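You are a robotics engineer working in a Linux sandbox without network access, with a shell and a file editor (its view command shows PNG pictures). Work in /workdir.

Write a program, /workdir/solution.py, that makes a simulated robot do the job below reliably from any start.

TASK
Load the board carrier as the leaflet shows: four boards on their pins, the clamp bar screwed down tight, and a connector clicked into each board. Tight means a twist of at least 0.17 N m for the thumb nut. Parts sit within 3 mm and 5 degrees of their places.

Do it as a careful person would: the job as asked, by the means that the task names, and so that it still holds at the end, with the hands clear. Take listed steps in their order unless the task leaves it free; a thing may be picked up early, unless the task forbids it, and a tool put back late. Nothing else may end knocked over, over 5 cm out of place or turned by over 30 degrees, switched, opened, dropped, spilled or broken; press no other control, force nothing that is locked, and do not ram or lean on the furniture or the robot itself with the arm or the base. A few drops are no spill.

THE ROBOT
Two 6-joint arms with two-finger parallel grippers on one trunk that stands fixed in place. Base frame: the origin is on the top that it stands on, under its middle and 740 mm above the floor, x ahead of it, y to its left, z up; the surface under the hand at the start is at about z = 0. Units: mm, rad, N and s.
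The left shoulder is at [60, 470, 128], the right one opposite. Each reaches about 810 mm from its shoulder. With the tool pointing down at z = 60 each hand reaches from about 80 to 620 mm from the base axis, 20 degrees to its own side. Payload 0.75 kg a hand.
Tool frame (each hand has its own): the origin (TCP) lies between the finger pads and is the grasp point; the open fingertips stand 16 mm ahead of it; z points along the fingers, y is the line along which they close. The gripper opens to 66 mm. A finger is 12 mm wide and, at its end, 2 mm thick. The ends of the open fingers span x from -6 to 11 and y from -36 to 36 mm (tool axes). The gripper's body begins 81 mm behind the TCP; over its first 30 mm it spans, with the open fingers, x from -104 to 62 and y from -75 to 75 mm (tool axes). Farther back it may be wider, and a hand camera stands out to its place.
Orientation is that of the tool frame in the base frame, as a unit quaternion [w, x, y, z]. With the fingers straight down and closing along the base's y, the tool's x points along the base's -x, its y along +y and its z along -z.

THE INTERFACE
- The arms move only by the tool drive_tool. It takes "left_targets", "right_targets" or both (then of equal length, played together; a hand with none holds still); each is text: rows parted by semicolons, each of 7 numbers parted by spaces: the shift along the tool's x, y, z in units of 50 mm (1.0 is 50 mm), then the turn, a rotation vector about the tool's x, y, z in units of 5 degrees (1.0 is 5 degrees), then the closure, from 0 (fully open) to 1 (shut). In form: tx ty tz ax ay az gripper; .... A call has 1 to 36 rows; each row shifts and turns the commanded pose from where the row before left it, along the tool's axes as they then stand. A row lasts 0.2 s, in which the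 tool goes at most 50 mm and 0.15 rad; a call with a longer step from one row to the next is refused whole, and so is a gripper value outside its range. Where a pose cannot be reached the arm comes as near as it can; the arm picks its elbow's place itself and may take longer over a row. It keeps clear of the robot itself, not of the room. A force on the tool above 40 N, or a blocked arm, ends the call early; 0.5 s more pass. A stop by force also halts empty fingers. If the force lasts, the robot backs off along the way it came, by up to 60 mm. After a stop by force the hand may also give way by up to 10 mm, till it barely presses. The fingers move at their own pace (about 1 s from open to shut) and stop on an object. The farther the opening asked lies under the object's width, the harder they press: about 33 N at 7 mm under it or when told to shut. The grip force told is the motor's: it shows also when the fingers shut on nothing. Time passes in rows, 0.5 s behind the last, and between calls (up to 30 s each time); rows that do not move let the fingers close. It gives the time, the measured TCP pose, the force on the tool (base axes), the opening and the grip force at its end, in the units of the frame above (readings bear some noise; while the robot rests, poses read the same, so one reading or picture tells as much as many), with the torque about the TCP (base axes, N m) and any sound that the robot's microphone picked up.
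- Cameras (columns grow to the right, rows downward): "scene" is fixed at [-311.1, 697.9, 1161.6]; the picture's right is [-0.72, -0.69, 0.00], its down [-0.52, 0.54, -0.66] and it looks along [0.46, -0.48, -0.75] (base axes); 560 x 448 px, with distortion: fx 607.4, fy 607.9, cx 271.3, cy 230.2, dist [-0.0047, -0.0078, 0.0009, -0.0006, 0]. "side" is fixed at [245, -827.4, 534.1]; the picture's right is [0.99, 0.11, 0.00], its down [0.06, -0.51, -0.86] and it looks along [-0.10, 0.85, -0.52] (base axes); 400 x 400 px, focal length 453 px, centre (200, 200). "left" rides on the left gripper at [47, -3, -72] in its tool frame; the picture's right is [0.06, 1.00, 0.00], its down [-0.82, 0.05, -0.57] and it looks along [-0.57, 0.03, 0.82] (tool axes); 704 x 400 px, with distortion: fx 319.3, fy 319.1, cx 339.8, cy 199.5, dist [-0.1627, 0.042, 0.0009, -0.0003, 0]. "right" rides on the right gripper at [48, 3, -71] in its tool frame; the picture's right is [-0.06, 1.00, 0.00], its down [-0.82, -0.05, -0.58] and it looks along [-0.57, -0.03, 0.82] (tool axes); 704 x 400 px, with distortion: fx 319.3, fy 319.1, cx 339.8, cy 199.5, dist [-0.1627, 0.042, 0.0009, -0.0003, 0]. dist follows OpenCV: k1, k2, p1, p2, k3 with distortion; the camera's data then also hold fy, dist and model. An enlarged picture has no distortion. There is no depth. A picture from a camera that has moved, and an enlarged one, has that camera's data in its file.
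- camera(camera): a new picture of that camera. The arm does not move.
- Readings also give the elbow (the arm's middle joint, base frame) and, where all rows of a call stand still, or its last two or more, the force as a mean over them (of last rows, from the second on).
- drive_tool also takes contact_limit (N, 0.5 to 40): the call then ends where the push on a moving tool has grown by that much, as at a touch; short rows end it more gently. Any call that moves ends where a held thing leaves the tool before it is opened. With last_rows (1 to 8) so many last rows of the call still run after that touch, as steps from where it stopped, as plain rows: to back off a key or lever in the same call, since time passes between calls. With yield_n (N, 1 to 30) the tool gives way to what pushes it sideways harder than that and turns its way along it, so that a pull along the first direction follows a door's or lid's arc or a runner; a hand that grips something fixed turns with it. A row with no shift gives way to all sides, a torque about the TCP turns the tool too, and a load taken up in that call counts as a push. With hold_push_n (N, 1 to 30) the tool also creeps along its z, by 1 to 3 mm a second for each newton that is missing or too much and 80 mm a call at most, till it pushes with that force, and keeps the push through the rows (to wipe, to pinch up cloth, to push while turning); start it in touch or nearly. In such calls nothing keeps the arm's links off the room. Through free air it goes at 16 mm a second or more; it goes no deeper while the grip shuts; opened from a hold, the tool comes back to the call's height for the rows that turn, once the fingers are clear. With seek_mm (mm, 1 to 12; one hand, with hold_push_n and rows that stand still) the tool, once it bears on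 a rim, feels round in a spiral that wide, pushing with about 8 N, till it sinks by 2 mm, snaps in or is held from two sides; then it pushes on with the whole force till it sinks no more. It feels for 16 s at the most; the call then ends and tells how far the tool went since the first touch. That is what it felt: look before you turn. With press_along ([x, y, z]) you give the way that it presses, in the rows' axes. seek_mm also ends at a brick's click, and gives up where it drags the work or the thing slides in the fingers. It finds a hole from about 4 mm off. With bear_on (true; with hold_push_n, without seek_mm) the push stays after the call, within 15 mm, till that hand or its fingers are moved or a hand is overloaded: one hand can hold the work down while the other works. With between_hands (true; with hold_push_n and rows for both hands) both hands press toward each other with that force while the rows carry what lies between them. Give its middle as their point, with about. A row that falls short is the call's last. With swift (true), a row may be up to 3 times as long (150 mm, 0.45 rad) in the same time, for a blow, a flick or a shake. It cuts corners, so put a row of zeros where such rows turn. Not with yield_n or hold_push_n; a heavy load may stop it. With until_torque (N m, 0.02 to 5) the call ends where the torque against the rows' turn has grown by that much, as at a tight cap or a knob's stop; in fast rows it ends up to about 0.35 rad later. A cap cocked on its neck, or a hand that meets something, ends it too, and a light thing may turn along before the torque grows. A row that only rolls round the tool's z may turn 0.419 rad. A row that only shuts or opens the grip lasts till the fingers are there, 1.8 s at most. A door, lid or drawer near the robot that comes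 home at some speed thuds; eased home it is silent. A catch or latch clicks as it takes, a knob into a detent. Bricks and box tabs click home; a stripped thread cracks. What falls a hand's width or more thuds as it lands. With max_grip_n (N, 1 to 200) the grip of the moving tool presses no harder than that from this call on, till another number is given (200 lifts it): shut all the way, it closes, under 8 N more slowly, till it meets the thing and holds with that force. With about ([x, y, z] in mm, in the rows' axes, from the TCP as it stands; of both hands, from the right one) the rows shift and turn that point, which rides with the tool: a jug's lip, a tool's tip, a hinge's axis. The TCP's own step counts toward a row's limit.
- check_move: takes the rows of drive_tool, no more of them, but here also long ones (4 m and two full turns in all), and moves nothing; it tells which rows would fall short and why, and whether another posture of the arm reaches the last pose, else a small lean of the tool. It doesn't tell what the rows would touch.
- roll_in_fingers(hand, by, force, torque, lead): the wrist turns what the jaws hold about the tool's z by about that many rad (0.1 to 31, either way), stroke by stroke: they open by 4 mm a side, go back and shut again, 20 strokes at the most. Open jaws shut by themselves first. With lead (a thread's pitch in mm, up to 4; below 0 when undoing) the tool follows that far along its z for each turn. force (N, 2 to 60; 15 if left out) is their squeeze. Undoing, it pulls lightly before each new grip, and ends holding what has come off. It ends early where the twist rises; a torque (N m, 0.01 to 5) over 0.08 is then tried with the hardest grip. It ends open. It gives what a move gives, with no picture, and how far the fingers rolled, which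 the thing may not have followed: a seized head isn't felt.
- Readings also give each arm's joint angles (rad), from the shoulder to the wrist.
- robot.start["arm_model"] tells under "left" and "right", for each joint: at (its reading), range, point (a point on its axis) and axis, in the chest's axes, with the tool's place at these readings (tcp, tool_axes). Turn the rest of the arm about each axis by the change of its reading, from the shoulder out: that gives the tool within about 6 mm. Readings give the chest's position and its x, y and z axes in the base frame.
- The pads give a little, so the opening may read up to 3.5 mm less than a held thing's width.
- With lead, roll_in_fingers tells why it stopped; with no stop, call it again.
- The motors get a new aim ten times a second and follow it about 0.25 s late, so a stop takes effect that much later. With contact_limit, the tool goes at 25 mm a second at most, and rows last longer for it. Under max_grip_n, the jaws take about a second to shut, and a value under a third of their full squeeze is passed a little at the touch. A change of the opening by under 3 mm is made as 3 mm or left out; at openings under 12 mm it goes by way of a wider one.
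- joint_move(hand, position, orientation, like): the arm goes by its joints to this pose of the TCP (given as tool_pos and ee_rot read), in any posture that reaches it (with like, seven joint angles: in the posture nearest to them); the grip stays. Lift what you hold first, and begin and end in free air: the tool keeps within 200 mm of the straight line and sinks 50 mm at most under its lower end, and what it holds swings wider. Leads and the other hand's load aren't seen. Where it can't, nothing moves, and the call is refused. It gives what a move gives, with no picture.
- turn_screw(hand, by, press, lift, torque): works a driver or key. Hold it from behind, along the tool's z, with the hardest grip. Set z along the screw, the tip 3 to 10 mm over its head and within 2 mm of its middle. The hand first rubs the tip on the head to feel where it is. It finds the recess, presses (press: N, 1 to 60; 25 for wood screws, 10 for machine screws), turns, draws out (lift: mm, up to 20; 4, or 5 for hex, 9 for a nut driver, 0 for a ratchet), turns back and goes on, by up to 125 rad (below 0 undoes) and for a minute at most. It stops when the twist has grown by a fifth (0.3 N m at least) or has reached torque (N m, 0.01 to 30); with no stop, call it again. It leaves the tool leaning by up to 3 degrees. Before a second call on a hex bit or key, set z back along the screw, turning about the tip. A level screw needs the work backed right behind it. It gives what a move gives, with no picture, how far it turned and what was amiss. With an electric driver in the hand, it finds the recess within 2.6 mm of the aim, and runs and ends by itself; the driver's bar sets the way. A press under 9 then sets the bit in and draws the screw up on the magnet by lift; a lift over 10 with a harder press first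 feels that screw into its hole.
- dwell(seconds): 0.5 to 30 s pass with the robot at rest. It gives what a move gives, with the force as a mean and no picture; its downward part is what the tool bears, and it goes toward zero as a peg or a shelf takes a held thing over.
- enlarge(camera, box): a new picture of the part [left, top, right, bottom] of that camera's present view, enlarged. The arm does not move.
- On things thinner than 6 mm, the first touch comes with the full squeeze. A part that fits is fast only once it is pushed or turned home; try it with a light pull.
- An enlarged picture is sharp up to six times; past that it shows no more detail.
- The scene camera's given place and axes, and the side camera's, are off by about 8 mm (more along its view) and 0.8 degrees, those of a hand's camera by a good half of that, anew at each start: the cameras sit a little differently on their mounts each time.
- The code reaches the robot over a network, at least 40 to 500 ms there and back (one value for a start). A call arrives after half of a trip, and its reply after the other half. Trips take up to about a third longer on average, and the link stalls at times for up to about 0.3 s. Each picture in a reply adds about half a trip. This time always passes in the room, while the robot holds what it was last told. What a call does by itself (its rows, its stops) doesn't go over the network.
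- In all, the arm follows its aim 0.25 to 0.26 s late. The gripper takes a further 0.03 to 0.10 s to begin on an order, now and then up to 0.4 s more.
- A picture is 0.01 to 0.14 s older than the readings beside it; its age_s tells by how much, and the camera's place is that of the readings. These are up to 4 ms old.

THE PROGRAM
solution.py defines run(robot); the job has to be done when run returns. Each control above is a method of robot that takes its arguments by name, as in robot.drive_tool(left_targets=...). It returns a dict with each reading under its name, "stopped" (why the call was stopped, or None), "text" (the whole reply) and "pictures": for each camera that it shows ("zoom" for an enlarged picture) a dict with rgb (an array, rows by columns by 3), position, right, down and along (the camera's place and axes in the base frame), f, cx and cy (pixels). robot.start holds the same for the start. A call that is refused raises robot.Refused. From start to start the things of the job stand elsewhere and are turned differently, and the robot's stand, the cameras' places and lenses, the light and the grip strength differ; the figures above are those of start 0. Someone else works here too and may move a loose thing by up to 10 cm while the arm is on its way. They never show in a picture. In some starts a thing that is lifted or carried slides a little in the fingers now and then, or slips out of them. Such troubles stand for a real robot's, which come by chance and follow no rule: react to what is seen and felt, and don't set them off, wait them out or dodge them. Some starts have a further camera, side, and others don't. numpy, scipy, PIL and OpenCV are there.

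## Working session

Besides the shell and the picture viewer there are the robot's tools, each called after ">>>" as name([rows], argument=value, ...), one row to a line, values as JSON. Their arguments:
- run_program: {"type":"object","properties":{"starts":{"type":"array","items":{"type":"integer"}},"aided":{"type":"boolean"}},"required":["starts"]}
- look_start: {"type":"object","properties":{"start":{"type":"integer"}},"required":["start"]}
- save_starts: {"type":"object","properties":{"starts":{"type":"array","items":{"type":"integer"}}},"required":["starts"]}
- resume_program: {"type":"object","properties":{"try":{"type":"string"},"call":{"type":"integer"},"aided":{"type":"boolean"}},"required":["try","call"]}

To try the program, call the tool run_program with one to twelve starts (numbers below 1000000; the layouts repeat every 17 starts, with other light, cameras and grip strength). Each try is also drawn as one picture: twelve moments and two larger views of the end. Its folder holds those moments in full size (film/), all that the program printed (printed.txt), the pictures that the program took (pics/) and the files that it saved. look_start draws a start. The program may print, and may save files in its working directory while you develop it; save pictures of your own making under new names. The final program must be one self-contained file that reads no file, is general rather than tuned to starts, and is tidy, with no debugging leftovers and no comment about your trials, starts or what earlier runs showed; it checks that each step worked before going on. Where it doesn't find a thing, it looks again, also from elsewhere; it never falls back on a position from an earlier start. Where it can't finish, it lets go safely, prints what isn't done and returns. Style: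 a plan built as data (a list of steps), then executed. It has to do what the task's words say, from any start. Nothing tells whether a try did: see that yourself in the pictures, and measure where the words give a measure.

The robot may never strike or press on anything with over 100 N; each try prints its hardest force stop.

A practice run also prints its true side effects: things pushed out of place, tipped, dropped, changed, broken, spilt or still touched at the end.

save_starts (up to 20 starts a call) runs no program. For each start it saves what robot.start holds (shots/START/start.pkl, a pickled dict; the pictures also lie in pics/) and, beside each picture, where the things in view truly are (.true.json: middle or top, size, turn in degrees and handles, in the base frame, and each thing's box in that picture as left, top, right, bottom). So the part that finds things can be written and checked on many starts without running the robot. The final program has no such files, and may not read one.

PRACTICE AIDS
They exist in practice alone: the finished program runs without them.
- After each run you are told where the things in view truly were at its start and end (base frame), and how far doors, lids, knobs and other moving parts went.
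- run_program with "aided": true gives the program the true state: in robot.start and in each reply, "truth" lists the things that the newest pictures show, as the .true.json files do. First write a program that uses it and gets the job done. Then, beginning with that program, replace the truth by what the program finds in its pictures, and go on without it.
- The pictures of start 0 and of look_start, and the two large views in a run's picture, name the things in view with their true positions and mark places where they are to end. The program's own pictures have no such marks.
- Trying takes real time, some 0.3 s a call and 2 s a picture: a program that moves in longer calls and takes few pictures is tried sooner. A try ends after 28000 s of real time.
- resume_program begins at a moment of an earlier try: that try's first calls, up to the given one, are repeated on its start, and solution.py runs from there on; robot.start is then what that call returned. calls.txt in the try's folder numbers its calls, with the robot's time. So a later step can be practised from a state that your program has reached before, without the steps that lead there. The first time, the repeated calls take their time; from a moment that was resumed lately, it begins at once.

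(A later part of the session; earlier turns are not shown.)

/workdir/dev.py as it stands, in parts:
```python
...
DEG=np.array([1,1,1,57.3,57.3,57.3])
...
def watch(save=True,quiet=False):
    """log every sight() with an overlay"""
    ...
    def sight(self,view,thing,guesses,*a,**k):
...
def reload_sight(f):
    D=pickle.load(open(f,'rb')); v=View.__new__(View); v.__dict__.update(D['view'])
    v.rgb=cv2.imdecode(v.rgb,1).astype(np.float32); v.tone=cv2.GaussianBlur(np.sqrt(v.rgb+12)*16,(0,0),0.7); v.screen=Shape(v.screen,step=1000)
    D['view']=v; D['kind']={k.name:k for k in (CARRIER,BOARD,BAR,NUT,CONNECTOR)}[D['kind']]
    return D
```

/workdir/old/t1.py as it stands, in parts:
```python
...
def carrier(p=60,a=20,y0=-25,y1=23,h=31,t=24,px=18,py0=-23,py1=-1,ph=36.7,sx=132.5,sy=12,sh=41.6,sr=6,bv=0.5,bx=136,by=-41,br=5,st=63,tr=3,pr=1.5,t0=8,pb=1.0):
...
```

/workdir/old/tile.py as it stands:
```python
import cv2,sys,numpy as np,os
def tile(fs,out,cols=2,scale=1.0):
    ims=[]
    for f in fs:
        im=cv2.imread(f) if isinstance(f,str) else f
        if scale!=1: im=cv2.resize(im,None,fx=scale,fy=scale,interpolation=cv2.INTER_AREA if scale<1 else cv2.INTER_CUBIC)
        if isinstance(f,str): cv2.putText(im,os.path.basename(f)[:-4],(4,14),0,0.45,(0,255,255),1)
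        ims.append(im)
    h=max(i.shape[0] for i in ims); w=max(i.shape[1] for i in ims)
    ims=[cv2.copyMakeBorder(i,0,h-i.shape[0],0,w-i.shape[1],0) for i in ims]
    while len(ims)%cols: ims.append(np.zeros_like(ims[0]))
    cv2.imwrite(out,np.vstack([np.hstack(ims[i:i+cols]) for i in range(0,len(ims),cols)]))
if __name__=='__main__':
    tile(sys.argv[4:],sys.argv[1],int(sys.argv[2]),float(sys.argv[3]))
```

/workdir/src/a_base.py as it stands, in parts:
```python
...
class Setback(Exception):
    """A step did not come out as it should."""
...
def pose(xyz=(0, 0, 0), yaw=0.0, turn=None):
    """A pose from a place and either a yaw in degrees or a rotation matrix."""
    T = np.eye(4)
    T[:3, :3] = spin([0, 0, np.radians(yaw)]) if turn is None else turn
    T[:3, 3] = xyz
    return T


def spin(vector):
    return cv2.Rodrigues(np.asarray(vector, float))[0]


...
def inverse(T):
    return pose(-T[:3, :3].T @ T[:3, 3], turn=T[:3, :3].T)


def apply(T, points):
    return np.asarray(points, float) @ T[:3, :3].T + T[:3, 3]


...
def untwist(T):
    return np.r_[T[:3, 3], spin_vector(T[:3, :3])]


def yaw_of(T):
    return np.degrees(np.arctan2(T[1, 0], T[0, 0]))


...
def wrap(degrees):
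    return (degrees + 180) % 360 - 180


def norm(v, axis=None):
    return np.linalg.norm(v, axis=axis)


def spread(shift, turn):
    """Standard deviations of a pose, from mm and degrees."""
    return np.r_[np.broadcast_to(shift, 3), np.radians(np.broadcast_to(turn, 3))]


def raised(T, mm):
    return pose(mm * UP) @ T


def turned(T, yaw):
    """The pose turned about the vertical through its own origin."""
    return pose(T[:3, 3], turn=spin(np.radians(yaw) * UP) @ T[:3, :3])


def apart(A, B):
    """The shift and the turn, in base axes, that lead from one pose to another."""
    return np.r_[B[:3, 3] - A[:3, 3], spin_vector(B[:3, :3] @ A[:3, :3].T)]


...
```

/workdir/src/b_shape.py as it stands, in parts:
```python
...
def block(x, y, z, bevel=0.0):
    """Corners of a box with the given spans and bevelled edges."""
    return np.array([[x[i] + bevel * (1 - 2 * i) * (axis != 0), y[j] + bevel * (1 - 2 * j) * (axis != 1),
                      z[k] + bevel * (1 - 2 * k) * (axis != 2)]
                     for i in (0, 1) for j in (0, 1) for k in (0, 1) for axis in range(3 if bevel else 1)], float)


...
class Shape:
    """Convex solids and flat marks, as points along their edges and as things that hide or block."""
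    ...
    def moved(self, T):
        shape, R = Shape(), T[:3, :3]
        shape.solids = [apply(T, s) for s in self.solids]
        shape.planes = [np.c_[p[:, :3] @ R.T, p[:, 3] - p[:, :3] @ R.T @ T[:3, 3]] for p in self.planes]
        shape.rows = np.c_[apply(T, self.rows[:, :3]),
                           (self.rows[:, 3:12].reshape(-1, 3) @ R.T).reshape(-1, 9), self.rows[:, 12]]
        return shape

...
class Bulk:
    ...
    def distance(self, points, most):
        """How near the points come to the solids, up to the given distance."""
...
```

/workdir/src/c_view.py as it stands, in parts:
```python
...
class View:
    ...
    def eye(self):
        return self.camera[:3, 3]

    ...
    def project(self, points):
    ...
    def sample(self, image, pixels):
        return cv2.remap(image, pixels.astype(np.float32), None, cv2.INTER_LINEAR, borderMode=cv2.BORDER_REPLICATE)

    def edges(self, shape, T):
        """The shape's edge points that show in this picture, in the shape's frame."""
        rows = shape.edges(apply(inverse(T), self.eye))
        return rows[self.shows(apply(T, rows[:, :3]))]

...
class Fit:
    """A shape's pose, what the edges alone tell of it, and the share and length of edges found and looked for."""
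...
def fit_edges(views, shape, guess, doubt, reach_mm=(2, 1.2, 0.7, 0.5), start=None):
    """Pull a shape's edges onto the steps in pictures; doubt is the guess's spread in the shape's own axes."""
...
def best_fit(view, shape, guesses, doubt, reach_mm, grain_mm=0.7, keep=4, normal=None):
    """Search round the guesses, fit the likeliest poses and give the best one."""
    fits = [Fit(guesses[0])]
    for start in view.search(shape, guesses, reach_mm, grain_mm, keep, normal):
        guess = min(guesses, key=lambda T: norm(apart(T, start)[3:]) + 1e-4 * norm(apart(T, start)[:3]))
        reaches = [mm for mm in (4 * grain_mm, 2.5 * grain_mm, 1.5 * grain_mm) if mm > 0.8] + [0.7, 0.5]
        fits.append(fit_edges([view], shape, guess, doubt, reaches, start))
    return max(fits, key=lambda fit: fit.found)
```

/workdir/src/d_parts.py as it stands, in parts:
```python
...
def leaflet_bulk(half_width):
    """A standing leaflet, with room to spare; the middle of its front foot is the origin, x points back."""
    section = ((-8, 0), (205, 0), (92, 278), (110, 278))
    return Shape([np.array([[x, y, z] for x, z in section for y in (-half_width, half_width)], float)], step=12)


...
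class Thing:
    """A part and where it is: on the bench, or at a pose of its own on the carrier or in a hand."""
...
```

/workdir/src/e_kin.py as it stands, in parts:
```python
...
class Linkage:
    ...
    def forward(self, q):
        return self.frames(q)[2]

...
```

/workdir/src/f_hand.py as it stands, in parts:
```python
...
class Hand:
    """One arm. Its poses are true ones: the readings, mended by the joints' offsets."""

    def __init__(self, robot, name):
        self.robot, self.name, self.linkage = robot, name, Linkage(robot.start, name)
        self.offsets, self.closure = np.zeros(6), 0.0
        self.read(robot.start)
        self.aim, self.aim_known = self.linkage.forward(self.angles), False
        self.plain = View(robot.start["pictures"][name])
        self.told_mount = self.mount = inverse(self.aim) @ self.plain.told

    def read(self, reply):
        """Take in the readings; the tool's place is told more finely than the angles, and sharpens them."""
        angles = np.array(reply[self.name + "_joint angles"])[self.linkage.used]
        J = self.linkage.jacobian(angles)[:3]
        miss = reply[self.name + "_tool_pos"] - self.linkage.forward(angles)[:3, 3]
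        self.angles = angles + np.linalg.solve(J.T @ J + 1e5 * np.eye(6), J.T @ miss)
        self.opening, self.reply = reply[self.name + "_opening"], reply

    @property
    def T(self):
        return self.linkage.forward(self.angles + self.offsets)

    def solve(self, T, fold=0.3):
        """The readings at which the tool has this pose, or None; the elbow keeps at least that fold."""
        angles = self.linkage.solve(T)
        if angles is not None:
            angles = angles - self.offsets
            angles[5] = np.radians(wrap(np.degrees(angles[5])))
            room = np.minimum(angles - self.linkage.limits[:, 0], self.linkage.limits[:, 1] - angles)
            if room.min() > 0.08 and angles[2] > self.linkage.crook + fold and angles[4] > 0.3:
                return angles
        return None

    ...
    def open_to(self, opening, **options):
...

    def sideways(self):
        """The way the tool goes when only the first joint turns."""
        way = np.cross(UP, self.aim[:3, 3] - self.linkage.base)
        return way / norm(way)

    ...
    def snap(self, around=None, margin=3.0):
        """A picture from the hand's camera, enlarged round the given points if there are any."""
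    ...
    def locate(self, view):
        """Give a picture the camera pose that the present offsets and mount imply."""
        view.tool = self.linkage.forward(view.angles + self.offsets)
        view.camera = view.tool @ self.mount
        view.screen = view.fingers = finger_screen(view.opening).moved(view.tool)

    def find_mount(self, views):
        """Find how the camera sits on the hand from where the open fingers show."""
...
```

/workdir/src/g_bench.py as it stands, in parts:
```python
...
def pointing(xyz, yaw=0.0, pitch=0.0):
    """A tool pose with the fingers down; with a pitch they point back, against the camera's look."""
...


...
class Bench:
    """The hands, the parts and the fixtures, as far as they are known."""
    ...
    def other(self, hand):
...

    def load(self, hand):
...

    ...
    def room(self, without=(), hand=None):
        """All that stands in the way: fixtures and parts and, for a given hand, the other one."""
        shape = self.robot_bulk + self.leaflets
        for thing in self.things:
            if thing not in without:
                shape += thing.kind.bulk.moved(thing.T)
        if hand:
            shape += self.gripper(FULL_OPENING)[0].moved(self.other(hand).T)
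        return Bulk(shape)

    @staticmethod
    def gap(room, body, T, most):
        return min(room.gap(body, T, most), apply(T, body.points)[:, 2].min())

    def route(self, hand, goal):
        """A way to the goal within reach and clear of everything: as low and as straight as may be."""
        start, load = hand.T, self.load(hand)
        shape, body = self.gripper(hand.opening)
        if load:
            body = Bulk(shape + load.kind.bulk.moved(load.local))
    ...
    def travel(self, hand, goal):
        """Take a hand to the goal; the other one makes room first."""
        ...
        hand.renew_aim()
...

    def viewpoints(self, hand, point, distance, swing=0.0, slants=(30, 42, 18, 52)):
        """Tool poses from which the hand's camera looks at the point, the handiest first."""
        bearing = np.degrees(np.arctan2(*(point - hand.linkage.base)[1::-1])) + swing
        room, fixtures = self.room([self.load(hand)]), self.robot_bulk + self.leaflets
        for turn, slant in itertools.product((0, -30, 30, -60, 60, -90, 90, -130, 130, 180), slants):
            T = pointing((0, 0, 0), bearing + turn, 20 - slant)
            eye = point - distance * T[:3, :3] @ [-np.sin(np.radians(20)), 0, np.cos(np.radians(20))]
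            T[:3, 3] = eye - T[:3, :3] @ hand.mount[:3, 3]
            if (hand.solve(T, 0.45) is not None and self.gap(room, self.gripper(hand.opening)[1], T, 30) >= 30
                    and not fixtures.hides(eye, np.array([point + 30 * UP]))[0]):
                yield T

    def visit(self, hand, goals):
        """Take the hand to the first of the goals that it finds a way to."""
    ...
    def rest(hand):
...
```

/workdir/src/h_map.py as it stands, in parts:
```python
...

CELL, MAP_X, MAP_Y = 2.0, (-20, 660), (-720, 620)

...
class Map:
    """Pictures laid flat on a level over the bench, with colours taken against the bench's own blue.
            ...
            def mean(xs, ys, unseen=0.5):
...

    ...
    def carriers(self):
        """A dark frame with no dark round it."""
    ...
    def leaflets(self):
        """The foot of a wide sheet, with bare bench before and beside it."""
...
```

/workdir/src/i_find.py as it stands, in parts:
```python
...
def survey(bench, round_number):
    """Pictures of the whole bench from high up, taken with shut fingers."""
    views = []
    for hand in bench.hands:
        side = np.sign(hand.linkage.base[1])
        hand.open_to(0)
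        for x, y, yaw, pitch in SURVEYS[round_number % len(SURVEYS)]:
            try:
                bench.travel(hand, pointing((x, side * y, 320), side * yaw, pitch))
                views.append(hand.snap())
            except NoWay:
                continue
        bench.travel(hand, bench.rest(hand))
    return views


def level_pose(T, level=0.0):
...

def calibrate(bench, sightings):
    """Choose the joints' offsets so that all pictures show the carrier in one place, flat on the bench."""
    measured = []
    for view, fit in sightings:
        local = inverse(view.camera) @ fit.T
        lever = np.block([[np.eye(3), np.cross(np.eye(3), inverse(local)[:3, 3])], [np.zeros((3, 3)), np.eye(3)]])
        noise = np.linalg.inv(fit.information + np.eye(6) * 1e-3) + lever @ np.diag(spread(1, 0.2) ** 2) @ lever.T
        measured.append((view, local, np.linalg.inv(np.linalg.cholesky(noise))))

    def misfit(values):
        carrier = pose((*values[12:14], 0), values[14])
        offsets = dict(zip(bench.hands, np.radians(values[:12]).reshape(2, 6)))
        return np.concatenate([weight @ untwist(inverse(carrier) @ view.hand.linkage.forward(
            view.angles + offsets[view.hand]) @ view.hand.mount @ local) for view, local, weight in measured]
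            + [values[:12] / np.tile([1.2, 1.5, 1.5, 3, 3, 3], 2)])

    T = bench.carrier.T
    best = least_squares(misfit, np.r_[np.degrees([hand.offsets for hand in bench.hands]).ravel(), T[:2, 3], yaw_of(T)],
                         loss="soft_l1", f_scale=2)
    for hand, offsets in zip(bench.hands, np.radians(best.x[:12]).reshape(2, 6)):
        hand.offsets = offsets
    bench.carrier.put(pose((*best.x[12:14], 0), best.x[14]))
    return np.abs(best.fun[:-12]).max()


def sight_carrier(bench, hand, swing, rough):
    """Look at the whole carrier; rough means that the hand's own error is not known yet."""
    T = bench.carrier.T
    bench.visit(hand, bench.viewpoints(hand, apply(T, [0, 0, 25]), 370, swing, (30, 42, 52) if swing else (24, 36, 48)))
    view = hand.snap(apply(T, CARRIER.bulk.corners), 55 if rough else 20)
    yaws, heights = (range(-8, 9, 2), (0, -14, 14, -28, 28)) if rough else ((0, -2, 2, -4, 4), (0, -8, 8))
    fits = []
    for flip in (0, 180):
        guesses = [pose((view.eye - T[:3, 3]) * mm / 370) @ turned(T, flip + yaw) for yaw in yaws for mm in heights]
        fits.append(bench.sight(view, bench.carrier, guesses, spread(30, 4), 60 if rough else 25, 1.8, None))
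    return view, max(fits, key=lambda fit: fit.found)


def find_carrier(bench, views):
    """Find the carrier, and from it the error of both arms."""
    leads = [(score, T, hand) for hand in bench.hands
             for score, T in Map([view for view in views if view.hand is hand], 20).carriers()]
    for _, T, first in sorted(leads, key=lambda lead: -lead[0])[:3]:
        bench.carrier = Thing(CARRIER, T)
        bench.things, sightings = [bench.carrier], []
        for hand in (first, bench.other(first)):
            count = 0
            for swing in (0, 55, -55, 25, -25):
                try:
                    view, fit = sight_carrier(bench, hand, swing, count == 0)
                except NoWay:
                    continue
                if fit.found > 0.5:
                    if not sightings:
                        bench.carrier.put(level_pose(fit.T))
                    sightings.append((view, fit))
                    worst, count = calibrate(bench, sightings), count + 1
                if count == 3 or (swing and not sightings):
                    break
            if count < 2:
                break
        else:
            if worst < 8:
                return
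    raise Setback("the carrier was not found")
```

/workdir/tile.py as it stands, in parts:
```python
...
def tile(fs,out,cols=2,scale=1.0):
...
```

```bash
cd /workdir && python3 - <<'E'
s=open('src/i_find.py').read()
a=s.index('def calibrate('); b=s.index('def sight_carrier(')
s=s[:a]+'''def calibrate(bench, sightings):
    """Choose the joints' offsets so that all pictures show the carrier in one place, flat on the bench."""
    def swing(point, mm, degrees):
        lever = np.block([[np.eye(3), np.cross(np.eye(3), point)], [np.zeros((3, 3)), np.eye(3)]])
        return lever @ np.diag(spread(mm, degrees) ** 2) @ lever.T

    measured = []
    for view, local, information in sightings:
        noise = (np.linalg.inv(information + np.eye(6) * 1e-3) + swing(inverse(local)[:3, 3], 0.7, 0.1)
                 + swing(25 * UP, 0.3, (0.6, 0.2, 0.1)))
        measured.append((view, local, np.linalg.inv(np.linalg.cholesky(noise))))

    def adopt(values):
        for hand, angles in zip(bench.hands, np.radians(values[:16]).reshape(2, 8)):
            hand.offsets, hand.skew = angles[:6], np.r_[angles[6:], 0]
        bench.carrier.put(pose((*values[16:18], 0), values[18]))

    def misfit(values):
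        adopt(values)
        return np.concatenate([weight @ untwist(inverse(bench.carrier.T) @ view.hand.forward(view.angles)
                                                @ view.hand.mount @ local) for view, local, weight in measured]
                              + [values[:16] / np.tile([0.8, 0.8, 0.8, 3, 3, 3, 0.5, 0.5], 2)])

    start = np.degrees([np.r_[hand.offsets, hand.skew[:2]] for hand in bench.hands]).ravel()
    best = least_squares(misfit, np.r_[start, bench.carrier.T[:2, 3], yaw_of(bench.carrier.T)], loss="soft_l1", f_scale=2)
    adopt(best.x)
    return np.abs(best.fun[:-16]).max()


'''+s[b:]
open('src/i_find.py','w').write(s)
s=open('src/f_hand.py').read()
s=s.replace("self.offsets, self.closure = np.zeros(6), 0.0","self.offsets, self.skew, self.closure = np.zeros(6), np.zeros(3), 0.0")
s=s.replace('''    @property
    def T(self):
        return self.linkage.forward(self.angles + self.offsets)
''','''    def forward(self, angles):
        return self.linkage.forward(angles + self.offsets) @ pose(turn=spin(self.skew))

    @property
    def T(self):
        return self.forward(self.angles)
''').replace("        angles = self.linkage.solve(T)\n","        angles = self.linkage.solve(T @ pose(turn=spin(-self.skew)))\n").replace("view.tool = self.linkage.forward(view.angles + self.offsets)","view.tool = self.forward(view.angles)")
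s=s.replace("the readings, mended by the joints' offsets.","the readings, mended by the joints' offsets and the tool's skew.")
open('src/f_hand.py','w').write(s)
E
cat > t4.py <<'E'
from dev import *
rng=np.random.default_rng(0)
for r in ('015_start20','015_start0'):
    D=pickle.load(open(f'runs/{r}/log.pkl','rb'))
    class R: start=D['start']
    b=Bench(R); b.carrier=Thing(CARRIER,D['carrier']); b.things=[b.carrier]
    for h,m in zip(b.hands,D['mounts']): h.mount=m
    S=[]
    for k,d in enumerate(D['data']):
        v=reload_sight(f'runs/{r}/o/{k:03d}.pkl')['view']; v.hand=b.hands[d['hand']=='right']
        if d['found']>0.55: S.append((v,d['local'],d['info'],d['found']))
    def refit(S):
        out=[]
        for v,loc,info,f in S:
            v.hand.locate(v); old=v.camera@loc; T=b.carrier.T
            c=apply(old,[0,0,25]); start=pose(c-25*UP,yaw_of(old))
            fit=fit_edges([v],CARRIER.shape,start,spread(3,(0.4,0.4,0.5)),(1.5,1,0.7,0.5))
            out.append((v,inverse(v.camera)@fit.T,fit.information,fit.found))
        return out
    def resid(S):
        for v,*_ in S: v.hand.locate(v)
        return np.array([untwist(inverse(raised(b.carrier.T,25))@v.camera@loc@pose(25*UP))*DEG for v,loc,*_ in S])
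    def par(): return np.degrees([np.r_[h.offsets,h.skew[:2]] for h in b.hands]).round(2).tolist()
    w=calibrate(b,[s[:3] for s in S]); e=resid(S); print(r,'all',round(w,1),np.sqrt((e**2).mean(0)),np.abs(e).max(0),par())
    S2=refit(S); w=calibrate(b,[s[:3] for s in S2]); e=resid(S2); print('   refit',round(w,1),np.sqrt((e**2).mean(0)),np.abs(e).max(0),par(), np.mean([s[3] for s in S]),np.mean([s[3] for s in S2]))
    for k in np.argsort(-np.abs(e[:,:3]).max(1))[:4]: print('     ',S2[k][0].n,S2[k][0].hand.name,e[k],round(S2[k][3],2),np.degrees(S2[k][0].angles).round())
    ref={h.name:(h.offsets,h.skew) for h in b.hands}; 
    tests=[(h,h.solve(pointing((x,s*y,40),yaw))) for h,s in zip(b.hands,(1,-1)) for x,y,yaw in((250,50,0),(250,50,180),(200,250,90),(420,300,-90),(300,0,45))]
    Tref=[h.forward(q) for h,q in tests]; Cref=b.carrier.T
    for n in (3,4):
      E=[]
      for trial in range(8):
        pick=[]
        for h in b.hands:
            c=[s for s in S if s[0].hand is h]; c.sort(key=lambda s:s[0].angles[5]); pick+=[ch[rng.integers(len(ch))] for ch in [c[i*len(c)//n:(i+1)*len(c)//n] for i in range(n)]]
            h.offsets=np.zeros(6); h.skew=np.zeros(3)
        w=calibrate(b,[s[:3] for s in pick]); p2=refit(pick); w2=calibrate(b,[s[:3] for s in p2])
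        G=Cref@inverse(b.carrier.T); E.append([apart(T,G@h.forward(q))*DEG for (h,q),T in zip(tests,Tref)]); print(round(w,1),round(w2,1),end='; ')
      E=np.array(E).reshape(-1,6); print('\n  n',n,'rms',np.sqrt((E**2).mean(0)),'max',np.abs(E).max(0))
E
python3 t4.py
```

```text
015_start20 all 2.5 [0.47 0.53 0.47 0.36 0.21 0.09] [1.06 1.63 1.19 0.91 0.57 0.24] [[0.48, -0.12, 0.06, 0.15, -2.13, -2.1, 0.22, -0.09], [-0.7, 0.19, -0.08, 0.55, 0.46, -0.49, -0.04, -0.05]]
   refit 2.5 [0.47 0.51 0.45 0.31 0.2  0.09] [0.99 1.63 1.16 0.71 0.56 0.25] [[0.46, -0.12, 0.07, 0.14, -2.14, -2.1, 0.21, -0.09], [-0.74, 0.21, -0.11, 0.55, 0.47, -0.53, -0.02, -0.05]] 0.6732825546277916 0.6687254401717185
      60 right [ 0.26  1.63 -1.16  0.18 -0.41 -0.24] 0.66 [ 57.  11.  90.  10.  73. -57.]
      21 left [-0.07  1.09  0.17 -0.45 -0.56 -0.02] 0.56 [ 72.  34.  47. -16. 104. -79.]
      42 right [-0.92  1.07  0.23  0.53  0.29  0.02] 0.68 [ 78.  -7. 118. -17.  43.  35.]
      12 left [-0.46  0.25  1.03  0.25 -0.1  -0.02] 0.73 [ 53.  28.  40.   5. 112. -71.]
1.6 1.2; 1.3 1.2; 1.1 0.9; 1.2 0.8; 1.3 1.0; 1.1 1.0; 1.5 1.6; 1.3 1.2; 
  n 3 rms [0.91 0.68 0.46 0.12 0.19 0.08] max [3.22 2.5  1.19 0.34 0.5  0.23]
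1.3 1.5; 1.1 1.1; 1.2 1.1; 1.4 1.3; 1.0 1.1; 1.4 1.4; 1.4 1.2; 1.6 1.5; 
  n 4 rms [0.99 0.82 0.3  0.12 0.15 0.08] max [4.02 2.76 1.01 0.4  0.44 0.25]
015_start0 all 9.4 [1.27 0.71 1.39 0.68 0.29 0.09] [6.25 1.62 6.84 2.6  0.64 0.32] [[-1.56, -0.33, 0.76, 1.06, 0.28, -1.85, 0.19, -0.06], [-1.19, -0.59, 0.48, 4.41, -2.98, 0.36, -0.24, 0.08]]
   refit 10.1 [1.22 0.75 1.39 0.41 0.32 0.1 ] [5.52 1.6  7.31 1.92 1.27 0.33] [[-1.62, -0.3, 0.73, 1.07, 0.28, -1.85, 0.18, -0.07], [-1.23, -0.59, 0.48, 4.39, -3.0, 0.27, -0.21, 0.07]] 0.656731998090481 0.651553139258774
      27 right [ 4.98  1.21  7.31  0.8  -1.27 -0.03] 0.57 [ 43.  -1.  88.  14.  87. -65.]
      58 right [ 5.52  1.6   5.24  1.92 -0.79 -0.2 ] 0.63 [ 40.   0. 100.  26.  71. -72.]
      8 left [ 1.29  1.23 -2.48  0.77 -0.38 -0.04] 0.61 [73. 11. 84. -2. 68.  6.]
      31 right [-1.77  1.19  0.9   0.3  -0.22  0.12] 0.56 [ 67.  34.  41.  -3. 110. -33.]
1.8 1.7; 1.3 1.2; 1.9 1.9; 2.0 1.5; 1.7 1.3; 1.9 1.9; 3.4 2.2; 2.7 2.6; 
  n 3 rms [1.42 0.89 0.37 0.13 0.16 0.1 ] max [4.44 2.07 1.18 0.36 0.4  0.28]
1.6 1.6; 6.9 6.6; 8.9 9.4; 3.9 4.1; 3.3 1.8; 8.6 9.4; 6.6 6.4; 2.3 2.4; 
  n 4 rms [1.12 1.   0.43 0.17 0.19 0.06] max [3.49 3.55 1.06 0.58 0.59 0.15]
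```

```bash
cd /workdir && python3 tile.py v/a.png 2 1.0 runs/015_start0/o/0{27,58}.jpg; grep -E '^ (27|58)' runs/015_start0/log.txt
```

```text
 27 run r carri f=0.57 L=3061 at [261.6 -82.7 -10.1] yaw -88.4 tilt 6.8 d [  9.6 -35.7 -10.1  -5.9  -3.3  10.8] 0.2s
 58 run r carri f=0.62 L=2562 at [254.4 -78.1 -11.5] yaw -87.0 tilt 6.2 d [  2.4 -31.1 -11.5  -5.5  -2.9  12.2] 0.2s
```

View /workdir/v/a.png

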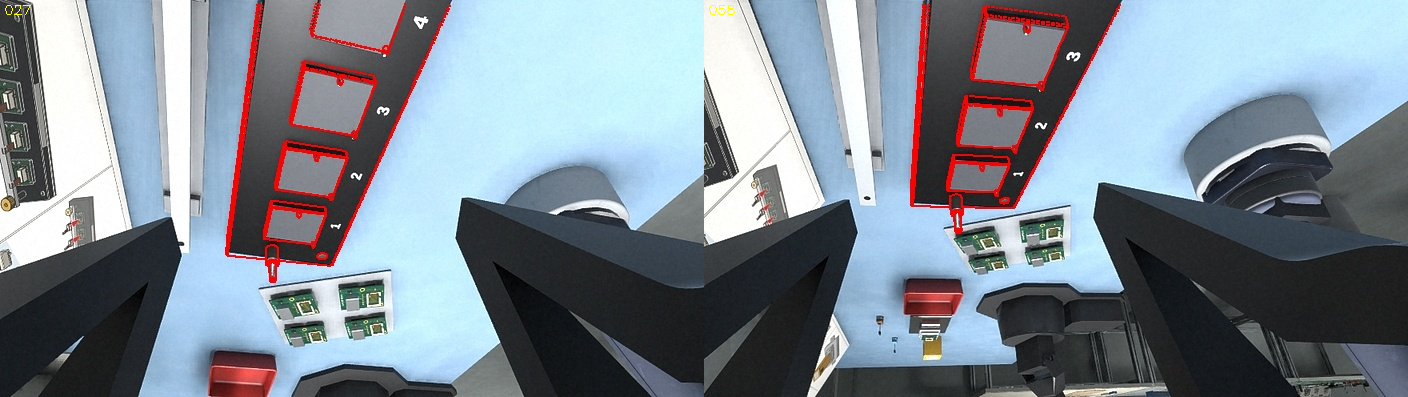

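```bash
cd /workdir && python3 - <<'E'
s=open('src/c_view.py').read()
s=s.replace('''        fits.append(fit_edges([view], shape, guess, doubt, reaches, start))
    return max(fits, key=lambda fit: fit.found)
''','''        fits.append((fit_edges([view], shape, guess, doubt, reaches, start), guess))
    best, guess = max(fits, key=lambda item: item[0].found)
    if best.found < 0.25:
        return best
    ray = apply(best.T, view.edges(shape, best.T)[:, :3].mean(0)) - view.eye
    return max([best] + [fit_edges([view], shape, guess, doubt, reaches[-3:], pose(share * ray) @ best.T)
                         for share in (-0.02, 0.02)], key=lambda fit: fit.found)
''').replace("fits = [Fit(guesses[0])]","fits = [(Fit(guesses[0]), None)]").replace("fit the likeliest poses and give the best one.","fit the likeliest poses, and try the best one a little nearer and farther.")
s=s.replace('''    fits = [(Fit(guesses[0]), None)]
''','''    fits = [(Fit(guesses[0]), None)]
    reaches = [mm for mm in (4 * grain_mm, 2.5 * grain_mm, 1.5 * grain_mm) if mm > 0.8] + [0.7, 0.5]
''').replace('''        reaches = [mm for mm in (4 * grain_mm, 2.5 * grain_mm, 1.5 * grain_mm) if mm > 0.8] + [0.7, 0.5]
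        fits.append''','        fits.append')
open('src/c_view.py','w').write(s)
s=open('src/g_bench.py').read()
s=s.replace("distance, swing=0.0, slants","distance, bearing=None, slants").replace("""        bearing = np.degrees(np.arctan2(*(point - hand.linkage.base)[1::-1])) + swing
""","""        bearing = hand.bearing(point) if bearing is None else bearing
""")
open('src/g_bench.py','w').write(s)
s=open('src/f_hand.py').read()
s=s.replace('''    def sideways(self):''','''    def bearing(self, point):
        return np.degrees(np.arctan2(*(point - self.linkage.base)[1::-1]))

    def sideways(self):''')
open('src/f_hand.py','w').write(s)
s=open('src/h_map.py').read()
s=s.replace("(-720, 620)","(-720, 720)")
open('src/h_map.py','w').write(s)
s=open('src/i_find.py').read()
s=s.replace("    return np.abs(best.fun[:-16]).max()","    return np.abs(best.fun[:-16]).reshape(-1, 6).max(1)")
s=s.replace("""    for view, local, information in sightings:
        noise = (np.linalg.inv(information + np.eye(6) * 1e-3)""","""    for view, camera, (fit, _) in sightings:
        local = inverse(camera) @ fit.T
        noise = (np.linalg.inv(fit.information + np.eye(6) * 1e-3)""").replace('''flat on the bench."""
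    def swing''','''flat on the bench.

    Gives how far each sighting then disagrees, in standard deviations.
    """
    def swing''')
s=s[:s.index('def sight_carrier(')]+'''def sight_carrier(bench, hand, swing, rough):
    """Look across the whole carrier and fit it both ways round; rough means that the hand's error is not known."""
    T = bench.carrier.T
    middle = apply(T, 25 * UP)
    across = min((yaw_of(T) - 90, yaw_of(T) + 90), key=lambda yaw: abs(wrap(yaw - hand.bearing(middle))))
    bench.visit(hand, bench.viewpoints(hand, middle, 360, across + swing, (32, 42, 22, 52) if swing else (22, 32, 42, 52)))
    view = hand.snap(apply(T, CARRIER.bulk.corners), 55 if rough else 20)
    yaws, heights = (range(-8, 9, 2), (0, -14, 14, -28, 28)) if rough else ((0, -2, 2, -4, 4), (0, -8, 8))
    fits = []
    for flip in (0, 180):
        guesses = [pose((view.eye - middle) * mm / 360) @ turned(T, flip + yaw) for yaw in yaws for mm in heights]
        fits.append(bench.sight(view, bench.carrier, guesses, spread(30, 4), 60 if rough else 25, 1.8, None))
    return view, view.camera, fits


def calibrate_hand(bench, hand, sightings):
    """Add sightings of the carrier until four by this hand agree; says whether enough of them did."""
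    def own():
        return sum(view.hand is hand for view, *_ in sightings)

    for attempt, swing in enumerate((0, 45, -45, 20, -20, 65, -65)):
        if own() == 4 or (attempt == 2 and not sightings):
            break
        try:
            view, camera, fits = sight_carrier(bench, hand, swing, own() == 0)
        except NoWay:
            continue
        if max(fit.found for fit in fits) > 0.5:
            sightings.append((view, camera, fits))
            if sum(fits[1].found - fits[0].found for *_, fits in sightings) > 0:
                bench.carrier.put(turned(bench.carrier.T, 180))
                for *_, fits in sightings:
                    fits.reverse()
            misfits = calibrate(bench, sightings)
            if misfits.max() > 4 and own() > 2:
                sightings.pop(misfits.argmax())
                calibrate(bench, sightings)
    return own() >= 3


def find_carrier(bench, views):
    """Find the carrier, and from it the error of both arms."""
    leads = [(score, T, hand) for hand in bench.hands
             for score, T in Map([view for view in views if view.hand is hand], 20).carriers()]
    for _, T, first in sorted(leads, key=lambda lead: -lead[0])[:3]:
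        bench.carrier = Thing(CARRIER, T)
        bench.things, sightings = [bench.carrier], []
        if all(calibrate_hand(bench, hand, sightings) for hand in (first, bench.other(first))):
            for view in views:
                view.hand.locate(view)
            return
    raise Setback("the carrier was not found")


def find_leaflets(bench, views):
    feet = [T for score, T in Map(views, 0).leaflets() if score > 0.68]
    if feet:
        bench.leaflets = sum((leaflet_bulk(222).moved(T) for T in feet), Shape())


def is_white(view, thing):
    """Whether a connector's body is white; other plugs have the same shape."""
    pixels = view.project(apply(thing.T, [[[x, y, 13.5] for x in (3, 6, 9) for y in (-3, 0, 3)]]))
    colour = np.median(view.sample(view.rgb, pixels)[0], 0) + 5
    bench_colour = np.median(view.rgb.reshape(-1, 3), 0) + 5
    red, green, blue = np.log(colour / bench_colour)
    return 0.05 < red - blue < 0.95 and green > -0.35


def inspect(bench, lead, kinds):
    """Take a close look at a place; gives the part of one of the kinds that lies there, or None."""
    place = lead[:3, 3]
    for hand in sorted(bench.hands, key=lambda hand: norm(place - hand.linkage.base)):
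        try:
            bench.visit(hand, bench.viewpoints(hand, place + 10 * UP, 330 if BAR in kinds else 230,
                                               yaw_of(lead) - 90 * np.sign(np.sin(np.radians(yaw_of(lead)))) if BAR in kinds else None))
            break
        except NoWay:
            continue
    else:
        return None
    starts = [level_pose(lead, kind.level) for kind in kinds]
    view = hand.snap(np.vstack([apply(T, kind.bulk.corners) for kind, T in zip(kinds, starts)]), 24)
    rated = []
    for kind, T in zip(kinds, starts):
        thing = Thing(kind, T)
        yaws = {BAR: range(-4, 5), NUT: (0,)}.get(kind, range(0, 360, 10))
        fit = bench.sight(view, thing, [turned(T, yaw) for yaw in yaws], spread((20, 20, 1.5), (0.7, 0.7, 8)), 20,
                          1.2 if kind in (BAR, BOARD) else 0.8, keep=6)
        thing.put(level_pose(fit.T, kind.level))
        if fit.found > 0.5 and (kind is not CONNECTOR or is_white(view, thing)):
            rated.append((fit.found, thing))
    return max(rated, key=lambda item: item[0])[1] if rated else None


NEEDED = {BOARD: 4, BAR: 1, NUT: 2, CONNECTOR: 4}


def missing(bench):
    return [kind for kind, count in NEEDED.items() if sum(thing.kind is kind for thing in bench.things) < count]


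def find_parts(bench, views):
    """Follow up what the pictures hint at until no part is missing."""
    low, high = Map(views, 12), Map(views, 22)
    for kinds, leads, least in (((BOARD,), low.boards, 0.08), ((BAR,), high.bars, 0.6),
                                ((NUT, CONNECTOR), low.small_parts, 0.5)):
        for score, lead in leads() if set(kinds) & set(missing(bench)) else ():
            if score > least and set(kinds) & set(missing(bench)) and bench.is_free(lead[:3, 3], 4):
                thing = inspect(bench, lead, kinds)
                if thing and thing.kind in missing(bench) and bench.is_free(thing.T[:3, 3], 4):
                    bench.things.append(thing)
'''
open('src/i_find.py','w').write(s)
s=open('src/g_bench.py').read()
s=s.replace('''    @staticmethod
    def gap(''','''    def is_free(self, place, mm):
        """Whether nothing known stands within so many mm of a place on the bench."""
        return self.room().distance(np.array([[*place[:2], z] for z in (5, 13, 20)]), mm) >= mm

    @staticmethod
    def gap(''')
open('src/g_bench.py','w').write(s)
E
cat >> dev.py <<'E'
def compare(b,robot):
    tr={}
    for t in ALLTRUTH: tr[(t['name'],tuple(np.round(t['centre'])))]=t
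    for th in b.things:
        c=[t for t in tr.values() if th.kind.name in t['name'] and 'rest' not in t['name'] and 'leaflet' not in t['name'] and (th.kind is CARRIER)==('carrier' in t['name'])]
        if c:
            t=min(c,key=lambda t:norm(th.T[:2,3]-t['centre'][:2])); print('  vs truth',th.kind.name,(th.T[:2,3]-t['centre'][:2]).round(1),round(wrap(yaw_of(th.T)-t['yaw']),1))
ALLTRUTH=[]
class Spy:
    """robot wrapper: keeps truth and logs notable replies"""
    def __init__(s,robot,verbose=False):
        s.r=robot; s.start=robot.start; s.Refused=robot.Refused; s.n=0; s.verbose=verbose; s.truth=robot.start.get('truth',[]); ALLTRUTH.extend(s.truth)
    def __getattr__(s,name):
        def call(**k):
            s.n+=1
            r=getattr(s.r,name)(**k)
            if 'truth' in r: s.truth=r['truth']; ALLTRUTH.extend(s.truth)
            opts={a:v for a,v in k.items() if 'targets' not in a}
            if r.get('stopped') or s.verbose or name in('roll_in_fingers','dwell') or (name=='drive_tool' and opts) or 'sound' in r:
                print(f'   [{s.n}] {name} {opts} stopped={r.get("stopped")}',{a:v for a,v in r.items() if a not in('text','truth','pictures','stopped') and not a.startswith(('left_','right_','chest'))})
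            return r
        return call
E
cat > solution.py <<'E'
import sys; sys.path.insert(0,'/workdir')
from dev import *
import dev
def run(robot):
    sys.stdout=open('log.txt','w',buffering=1); watch(); t=time.time(); robot=Spy(robot)
    oc=dev.calibrate
    def cal(b,s):
        w=oc(b,s); print('   misfits',w.round(1)); return w
    dev.calibrate=cal
    b=Bench(robot)
    for h in sorted(b.hands,key=lambda h:abs(h.T[1,3])): b.travel(h,b.rest(h))
    for h in b.hands: h.find_mount([h.plain,h.snap()])
    views=survey(b,0)
    out=[dict(v.__dict__,hand=v.hand.name,maps={},rgb=v.rgb.astype(np.uint8),tone=None,screen=None,fingers=None) for v in views]
    try: find_carrier(b,views)
    finally: pickle.dump(dict(views=out,start=robot.start,offsets=[(h.offsets,h.skew) for h in b.hands],mounts=[h.mount for h in b.hands],carrier=b.carrier.T),open('log.pkl','wb'))
    print(np.degrees([np.r_[h.offsets,h.skew] for h in b.hands]))
    find_leaflets(b,views); print([(round(s,2),T[:2,3].round(),round(yaw_of(T))) for s,T in Map(views,0).leaflets()])
    find_parts(b,views); print('missing',[k.name for k in missing(b)],time.time()-t); compare(b,robot)
    for kind in (NUT,CONNECTOR,CONNECTOR,BAR):
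        th=[x for x in b.things if x.kind is kind]
        if not th: continue
        th=th[0]; b.things.remove(th); b.things.append(th); p=apply(th.T,[132*(kind is BAR),0,10]); h=min(b.hands,key=lambda h:norm(p-h.linkage.base))
        for bearing,slant in ((-80,45),(40,25),(160,52)):
            try: b.visit(h,b.viewpoints(h,p,150,bearing,(slant,35)))
            except NoWay: continue
            v=h.snap(p+block((-14,14),(-14,14),(-10,25 if kind is CONNECTOR else 4)),2); b.sight(v,th,[th.T],spread(3,3),5,0.5)
E
sed -i 's/        bench.travel(hand, bench.rest(hand))\n    return views/XX/' src/i_find.py
python3 - <<'E'
s=open('/workdir/src/i_find.py').read()
s=s.replace("""        bench.travel(hand, bench.rest(hand))
    return views""","""        hand.open_to(FULL_OPENING)
        bench.travel(hand, bench.rest(hand))
    return views""")
open('/workdir/src/i_find.py','w').write(s)
E
python3 -c "import dev"
```

```text
(no output)
```

>>> run_program(starts=[20,25,26,29], aided=true)

```text
start 20: the program ran to its end; ended at 254 s after 97 calls; force stops 0; side effects: none; picture: runs/016_start20/film.png
truly, at the start (base frame, mm): board carrier middle [245.0, -33.0, 31.0], turned 79.0 degrees; sensor board middle [204.0, 278.0, 17.0], turned -66.0 degrees; sensor board middle [231.0, 209.0, 17.0], turned -71.0 degrees; sensor board middle [282.0, 309.0, 17.0], turned -69.0 degrees; sensor board middle [309.0, 240.0, 17.0], turned -65.0 degrees; clamp bar middle [423.0, -2.0, 17.0], turned -90.0 degrees; sensor connector middle [272.0, -241.0, 19.0], turned -125.0 degrees; sensor connector middle [126.0, -260.0, 19.0], turned -7.0 degrees; sensor connector middle [473.0, 7.0, 19.0], turned -138.0 degrees; sensor connector middle [135.0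, -305.0, 19.0], turned -62.0 degrees; thumb nut middle [369.0, 37.0, 7.0], turned -28.0 degrees; thumb nut middle [335.0, -285.0, 7.0], turned 60.0 degrees; bar rest middle [423.0, -2.0, 6.0], turned -90.0 degrees; board rest middle [256.0, 259.0, 6.0], turned -68.0 degrees; carrier leaflet middle [609.0, 16.0, 133.0], turned -88.0 degrees
truly, at the end (base frame, mm): board carrier middle [245.0, -33.0, 31.0], turned 79.0 degrees; sensor board middle [204.0, 278.0, 17.0], turned -66.0 degrees; sensor board middle [231.0, 209.0, 17.0], turned -71.0 degrees; sensor board middle [282.0, 309.0, 17.0], turned -69.0 degrees; sensor board middle [309.0, 240.0, 17.0], turned -65.0 degrees; clamp bar middle [423.0, -2.0, 17.0], turned -90.0 degrees; sensor connector middle [272.0, -241.0, 19.0], turned -125.0 degrees; sensor connector middle [126.0, -260.0, 19.0], turned -7.0 degrees; sensor connector middle [473.0, 7.0, 19.0], turned -138.0 degrees; sensor connector middle [135.0, -305.0, 19.0], turned -62.0 degrees; thumb nut middle [369.0, 37.0, 7.0], turned -28.0 degrees; thumb nut middle [335.0, -285.0, 7.0], turned 60.0 degrees; bar rest middle [423.0, -2.0, 6.0], turned -90.0 degrees; carrier leaflet middle [609.0, 16.0, 133.0], turned -88.0 degrees; board rest middle [256.0, 259.0, 6.0], turned -68.0 degrees; red scrap tray middle [315.0, 460.0, 15.0], turned -90.0 degrees

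start 25: the program ran to its end; ended at 259 s after 122 calls; force stops 0; side effects: none; picture: runs/016_start25/film.png
truly, at the start (base frame, mm): board carrier middle [145.0, -199.0, 31.0], turned 105.0 degrees; sensor board middle [245.0, 218.0, 17.0], turned -76.0 degrees; sensor board middle [261.0, 145.0, 17.0], turned -81.0 degrees; sensor board middle [327.0, 235.0, 17.0], turned -79.0 degrees; sensor board middle [343.0, 163.0, 17.0], turned -75.0 degrees; clamp bar middle [332.0, -223.0, 17.0], turned -110.0 degrees; sensor connector middle [474.0, -215.0, 19.0], turned -115.0 degrees; sensor connector middle [378.0, -418.0, 19.0], turned -161.0 degrees; sensor connector middle [503.0, -447.0, 19.0], turned 147.0 degrees; sensor connector middle [428.0, -409.0, 19.0], turned -121.0 degrees; thumb nut middle [464.0, -122.0, 7.0], turned 163.0 degrees; thumb nut middle [381.0, -509.0, 7.0], turned 31.0 degrees; board rest middle [294.0, 190.0, 6.0], turned -78.0 degrees; bar rest middle [332.0, -223.0, 6.0], turned -110.0 degrees; carrier leaflet middle [618.0, -116.0, 133.0], turned -90.0 degrees; red scrap tray middle [315.0, 360.0, 15.0], turned -90.0 degrees
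truly, at the end (base frame, mm): board carrier middle [145.0, -199.0, 31.0], turned 105.0 degrees; sensor board middle [245.0, 218.0, 17.0], turned -76.0 degrees; sensor board middle [261.0, 145.0, 17.0], turned -81.0 degrees; sensor board middle [327.0, 235.0, 17.0], turned -79.0 degrees; sensor board middle [343.0, 163.0, 17.0], turned -75.0 degrees; clamp bar middle [332.0, -223.0, 17.0], turned -110.0 degrees; sensor connector middle [474.0, -215.0, 19.0], turned -115.0 degrees; sensor connector middle [378.0, -418.0, 19.0], turned -161.0 degrees; sensor connector middle [503.0, -447.0, 19.0], turned 147.0 degrees; sensor connector middle [428.0, -409.0, 19.0], turned -121.0 degrees; thumb nut middle [464.0, -122.0, 7.0], turned 163.0 degrees; thumb nut middle [381.0, -509.0, 7.0], turned 31.0 degrees; bar rest middle [332.0, -223.0, 6.0], turned -110.0 degrees; red scrap tray middle [315.0, 360.0, 15.0], turned -90.0 degrees; carrier leaflet middle [618.0, -116.0, 133.0], turned -90.0 degrees; scorched sensor plug middle [414.0, 530.0, 19.0], turned -84.0 degrees

start 26: the program ran to its end; ended at 259 s after 108 calls; force stops 0; side effects: none; picture: runs/016_start26/film.png
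truly, at the start (base frame, mm): board carrier middle [180.0, -194.0, 31.0], turned 156.0 degrees; sensor board middle [214.0, 69.0, 17.0], turned -93.0 degrees; sensor board middle [207.0, -5.0, 17.0], turned -98.0 degrees; sensor board middle [297.0, 61.0, 17.0], turned -96.0 degrees; sensor board middle [291.0, -13.0, 17.0], turned -92.0 degrees; clamp bar middle [427.0, -117.0, 17.0], turned -106.0 degrees; sensor connector middle [407.0, -357.0, 19.0], turned -17.0 degrees; sensor connector middle [217.0, -390.0, 19.0], turned -129.0 degrees; sensor connector middle [289.0, -389.0, 19.0], turned -33.0 degrees; sensor connector middle [378.0, -449.0, 19.0], turned -98.0 degrees; thumb nut middle [516.0, -484.0, 7.0], turned -138.0 degrees; thumb nut middle [336.0, -581.0, 7.0], turned 92.0 degrees; scorched sensor plug middle [414.0, 430.0, 19.0], turned -84.0 degrees; sensor unit leaflet middle [604.0, 460.0, 133.0], turned -90.0 degrees; red scrap tray middle [315.0, 260.0, 15.0], turned -90.0 degrees; carrier leaflet middle [605.0, -234.0, 133.0], turned -90.0 degrees
truly, at the end (base frame, mm): board carrier middle [180.0, -194.0, 31.0], turned 156.0 degrees; sensor board middle [214.0, 69.0, 17.0], turned -93.0 degrees; sensor board middle [207.0, -5.0, 17.0], turned -98.0 degrees; sensor board middle [297.0, 61.0, 17.0], turned -96.0 degrees; sensor board middle [291.0, -13.0, 17.0], turned -92.0 degrees; clamp bar middle [427.0, -117.0, 17.0], turned -106.0 degrees; sensor connector middle [407.0, -357.0, 19.0], turned -17.0 degrees; sensor connector middle [217.0, -390.0, 19.0], turned -129.0 degrees; sensor connector middle [289.0, -389.0, 19.0], turned -33.0 degrees; sensor connector middle [378.0, -449.0, 19.0], turned -98.0 degrees; thumb nut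 middle [516.0, -484.0, 7.0], turned -138.0 degrees; thumb nut middle [336.0, -581.0, 7.0], turned 92.0 degrees; bar rest middle [427.0, -117.0, 6.0], turned -106.0 degrees; board rest middle [252.0, 28.0, 6.0], turned -95.0 degrees; red scrap tray middle [315.0, 260.0, 15.0], turned -90.0 degrees; carrier leaflet middle [605.0, -234.0, 133.0], turned -90.0 degrees

start 29: the program ran to its end; ended at 203 s after 89 calls; force stops 0; side effects: none; picture: runs/016_start29/film.png
truly, at the start (base frame, mm): board carrier middle [243.0, -18.0, 31.0], turned -89.0 degrees; sensor board middle [207.0, 311.0, 17.0], turned -104.0 degrees; sensor board middle [187.0, 239.0, 17.0], turned -109.0 degrees; sensor board middle [288.0, 287.0, 17.0], turned -107.0 degrees; sensor board middle [267.0, 216.0, 17.0], turned -103.0 degrees; clamp bar middle [395.0, 5.0, 17.0], turned -93.0 degrees; sensor connector middle [92.0, 9.0, 19.0], turned -93.0 degrees; sensor connector middle [330.0, -220.0, 19.0], turned -100.0 degrees; sensor connector middle [141.0, 59.0, 19.0], turned -11.0 degrees; sensor connector middle [360.0, -286.0, 19.0], turned 52.0 degrees; thumb nut middle [432.0, -340.0, 7.0], turned -39.0 degrees; thumb nut middle [181.0, -271.0, 7.0], turned 147.0 degrees; board rest middle [237.0, 263.0, 6.0], turned -106.0 degrees; bar rest middle [395.0, 5.0, 6.0], turned -93.0 degrees; carrier leaflet middle [544.0, -56.0, 133.0], turned -91.0 degrees; red scrap tray middle [265.0, 460.0, 15.0], turned -90.0 degrees
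truly, at the end (base frame, mm): board carrier middle [243.0, -18.0, 31.0], turned -89.0 degrees; sensor board middle [207.0, 311.0, 17.0], turned -104.0 degrees; sensor board middle [187.0, 239.0, 17.0], turned -109.0 degrees; sensor board middle [288.0, 287.0, 17.0], turned -107.0 degrees; sensor board middle [267.0, 216.0, 17.0], turned -103.0 degrees; clamp bar middle [395.0, 5.0, 17.0], turned -93.0 degrees; sensor connector middle [92.0, 9.0, 19.0], turned -93.0 degrees; sensor connector middle [330.0, -220.0, 19.0], turned -100.0 degrees; sensor connector middle [141.0, 59.0, 19.0], turned -11.0 degrees; sensor connector middle [360.0, -286.0, 19.0], turned 52.0 degrees; thumb nut middle [432.0, -340.0, 7.0], turned -39.0 degrees; thumb nut middle [181.0, -271.0, 7.0], turned 147.0 degrees; bar rest middle [395.0, 5.0, 6.0], turned -93.0 degrees; carrier leaflet middle [544.0, -56.0, 133.0], turned -91.0 degrees; board rest middle [237.0, 263.0, 6.0], turned -106.0 degrees; red scrap tray middle [265.0, 460.0, 15.0], turned -90.0 degrees
```

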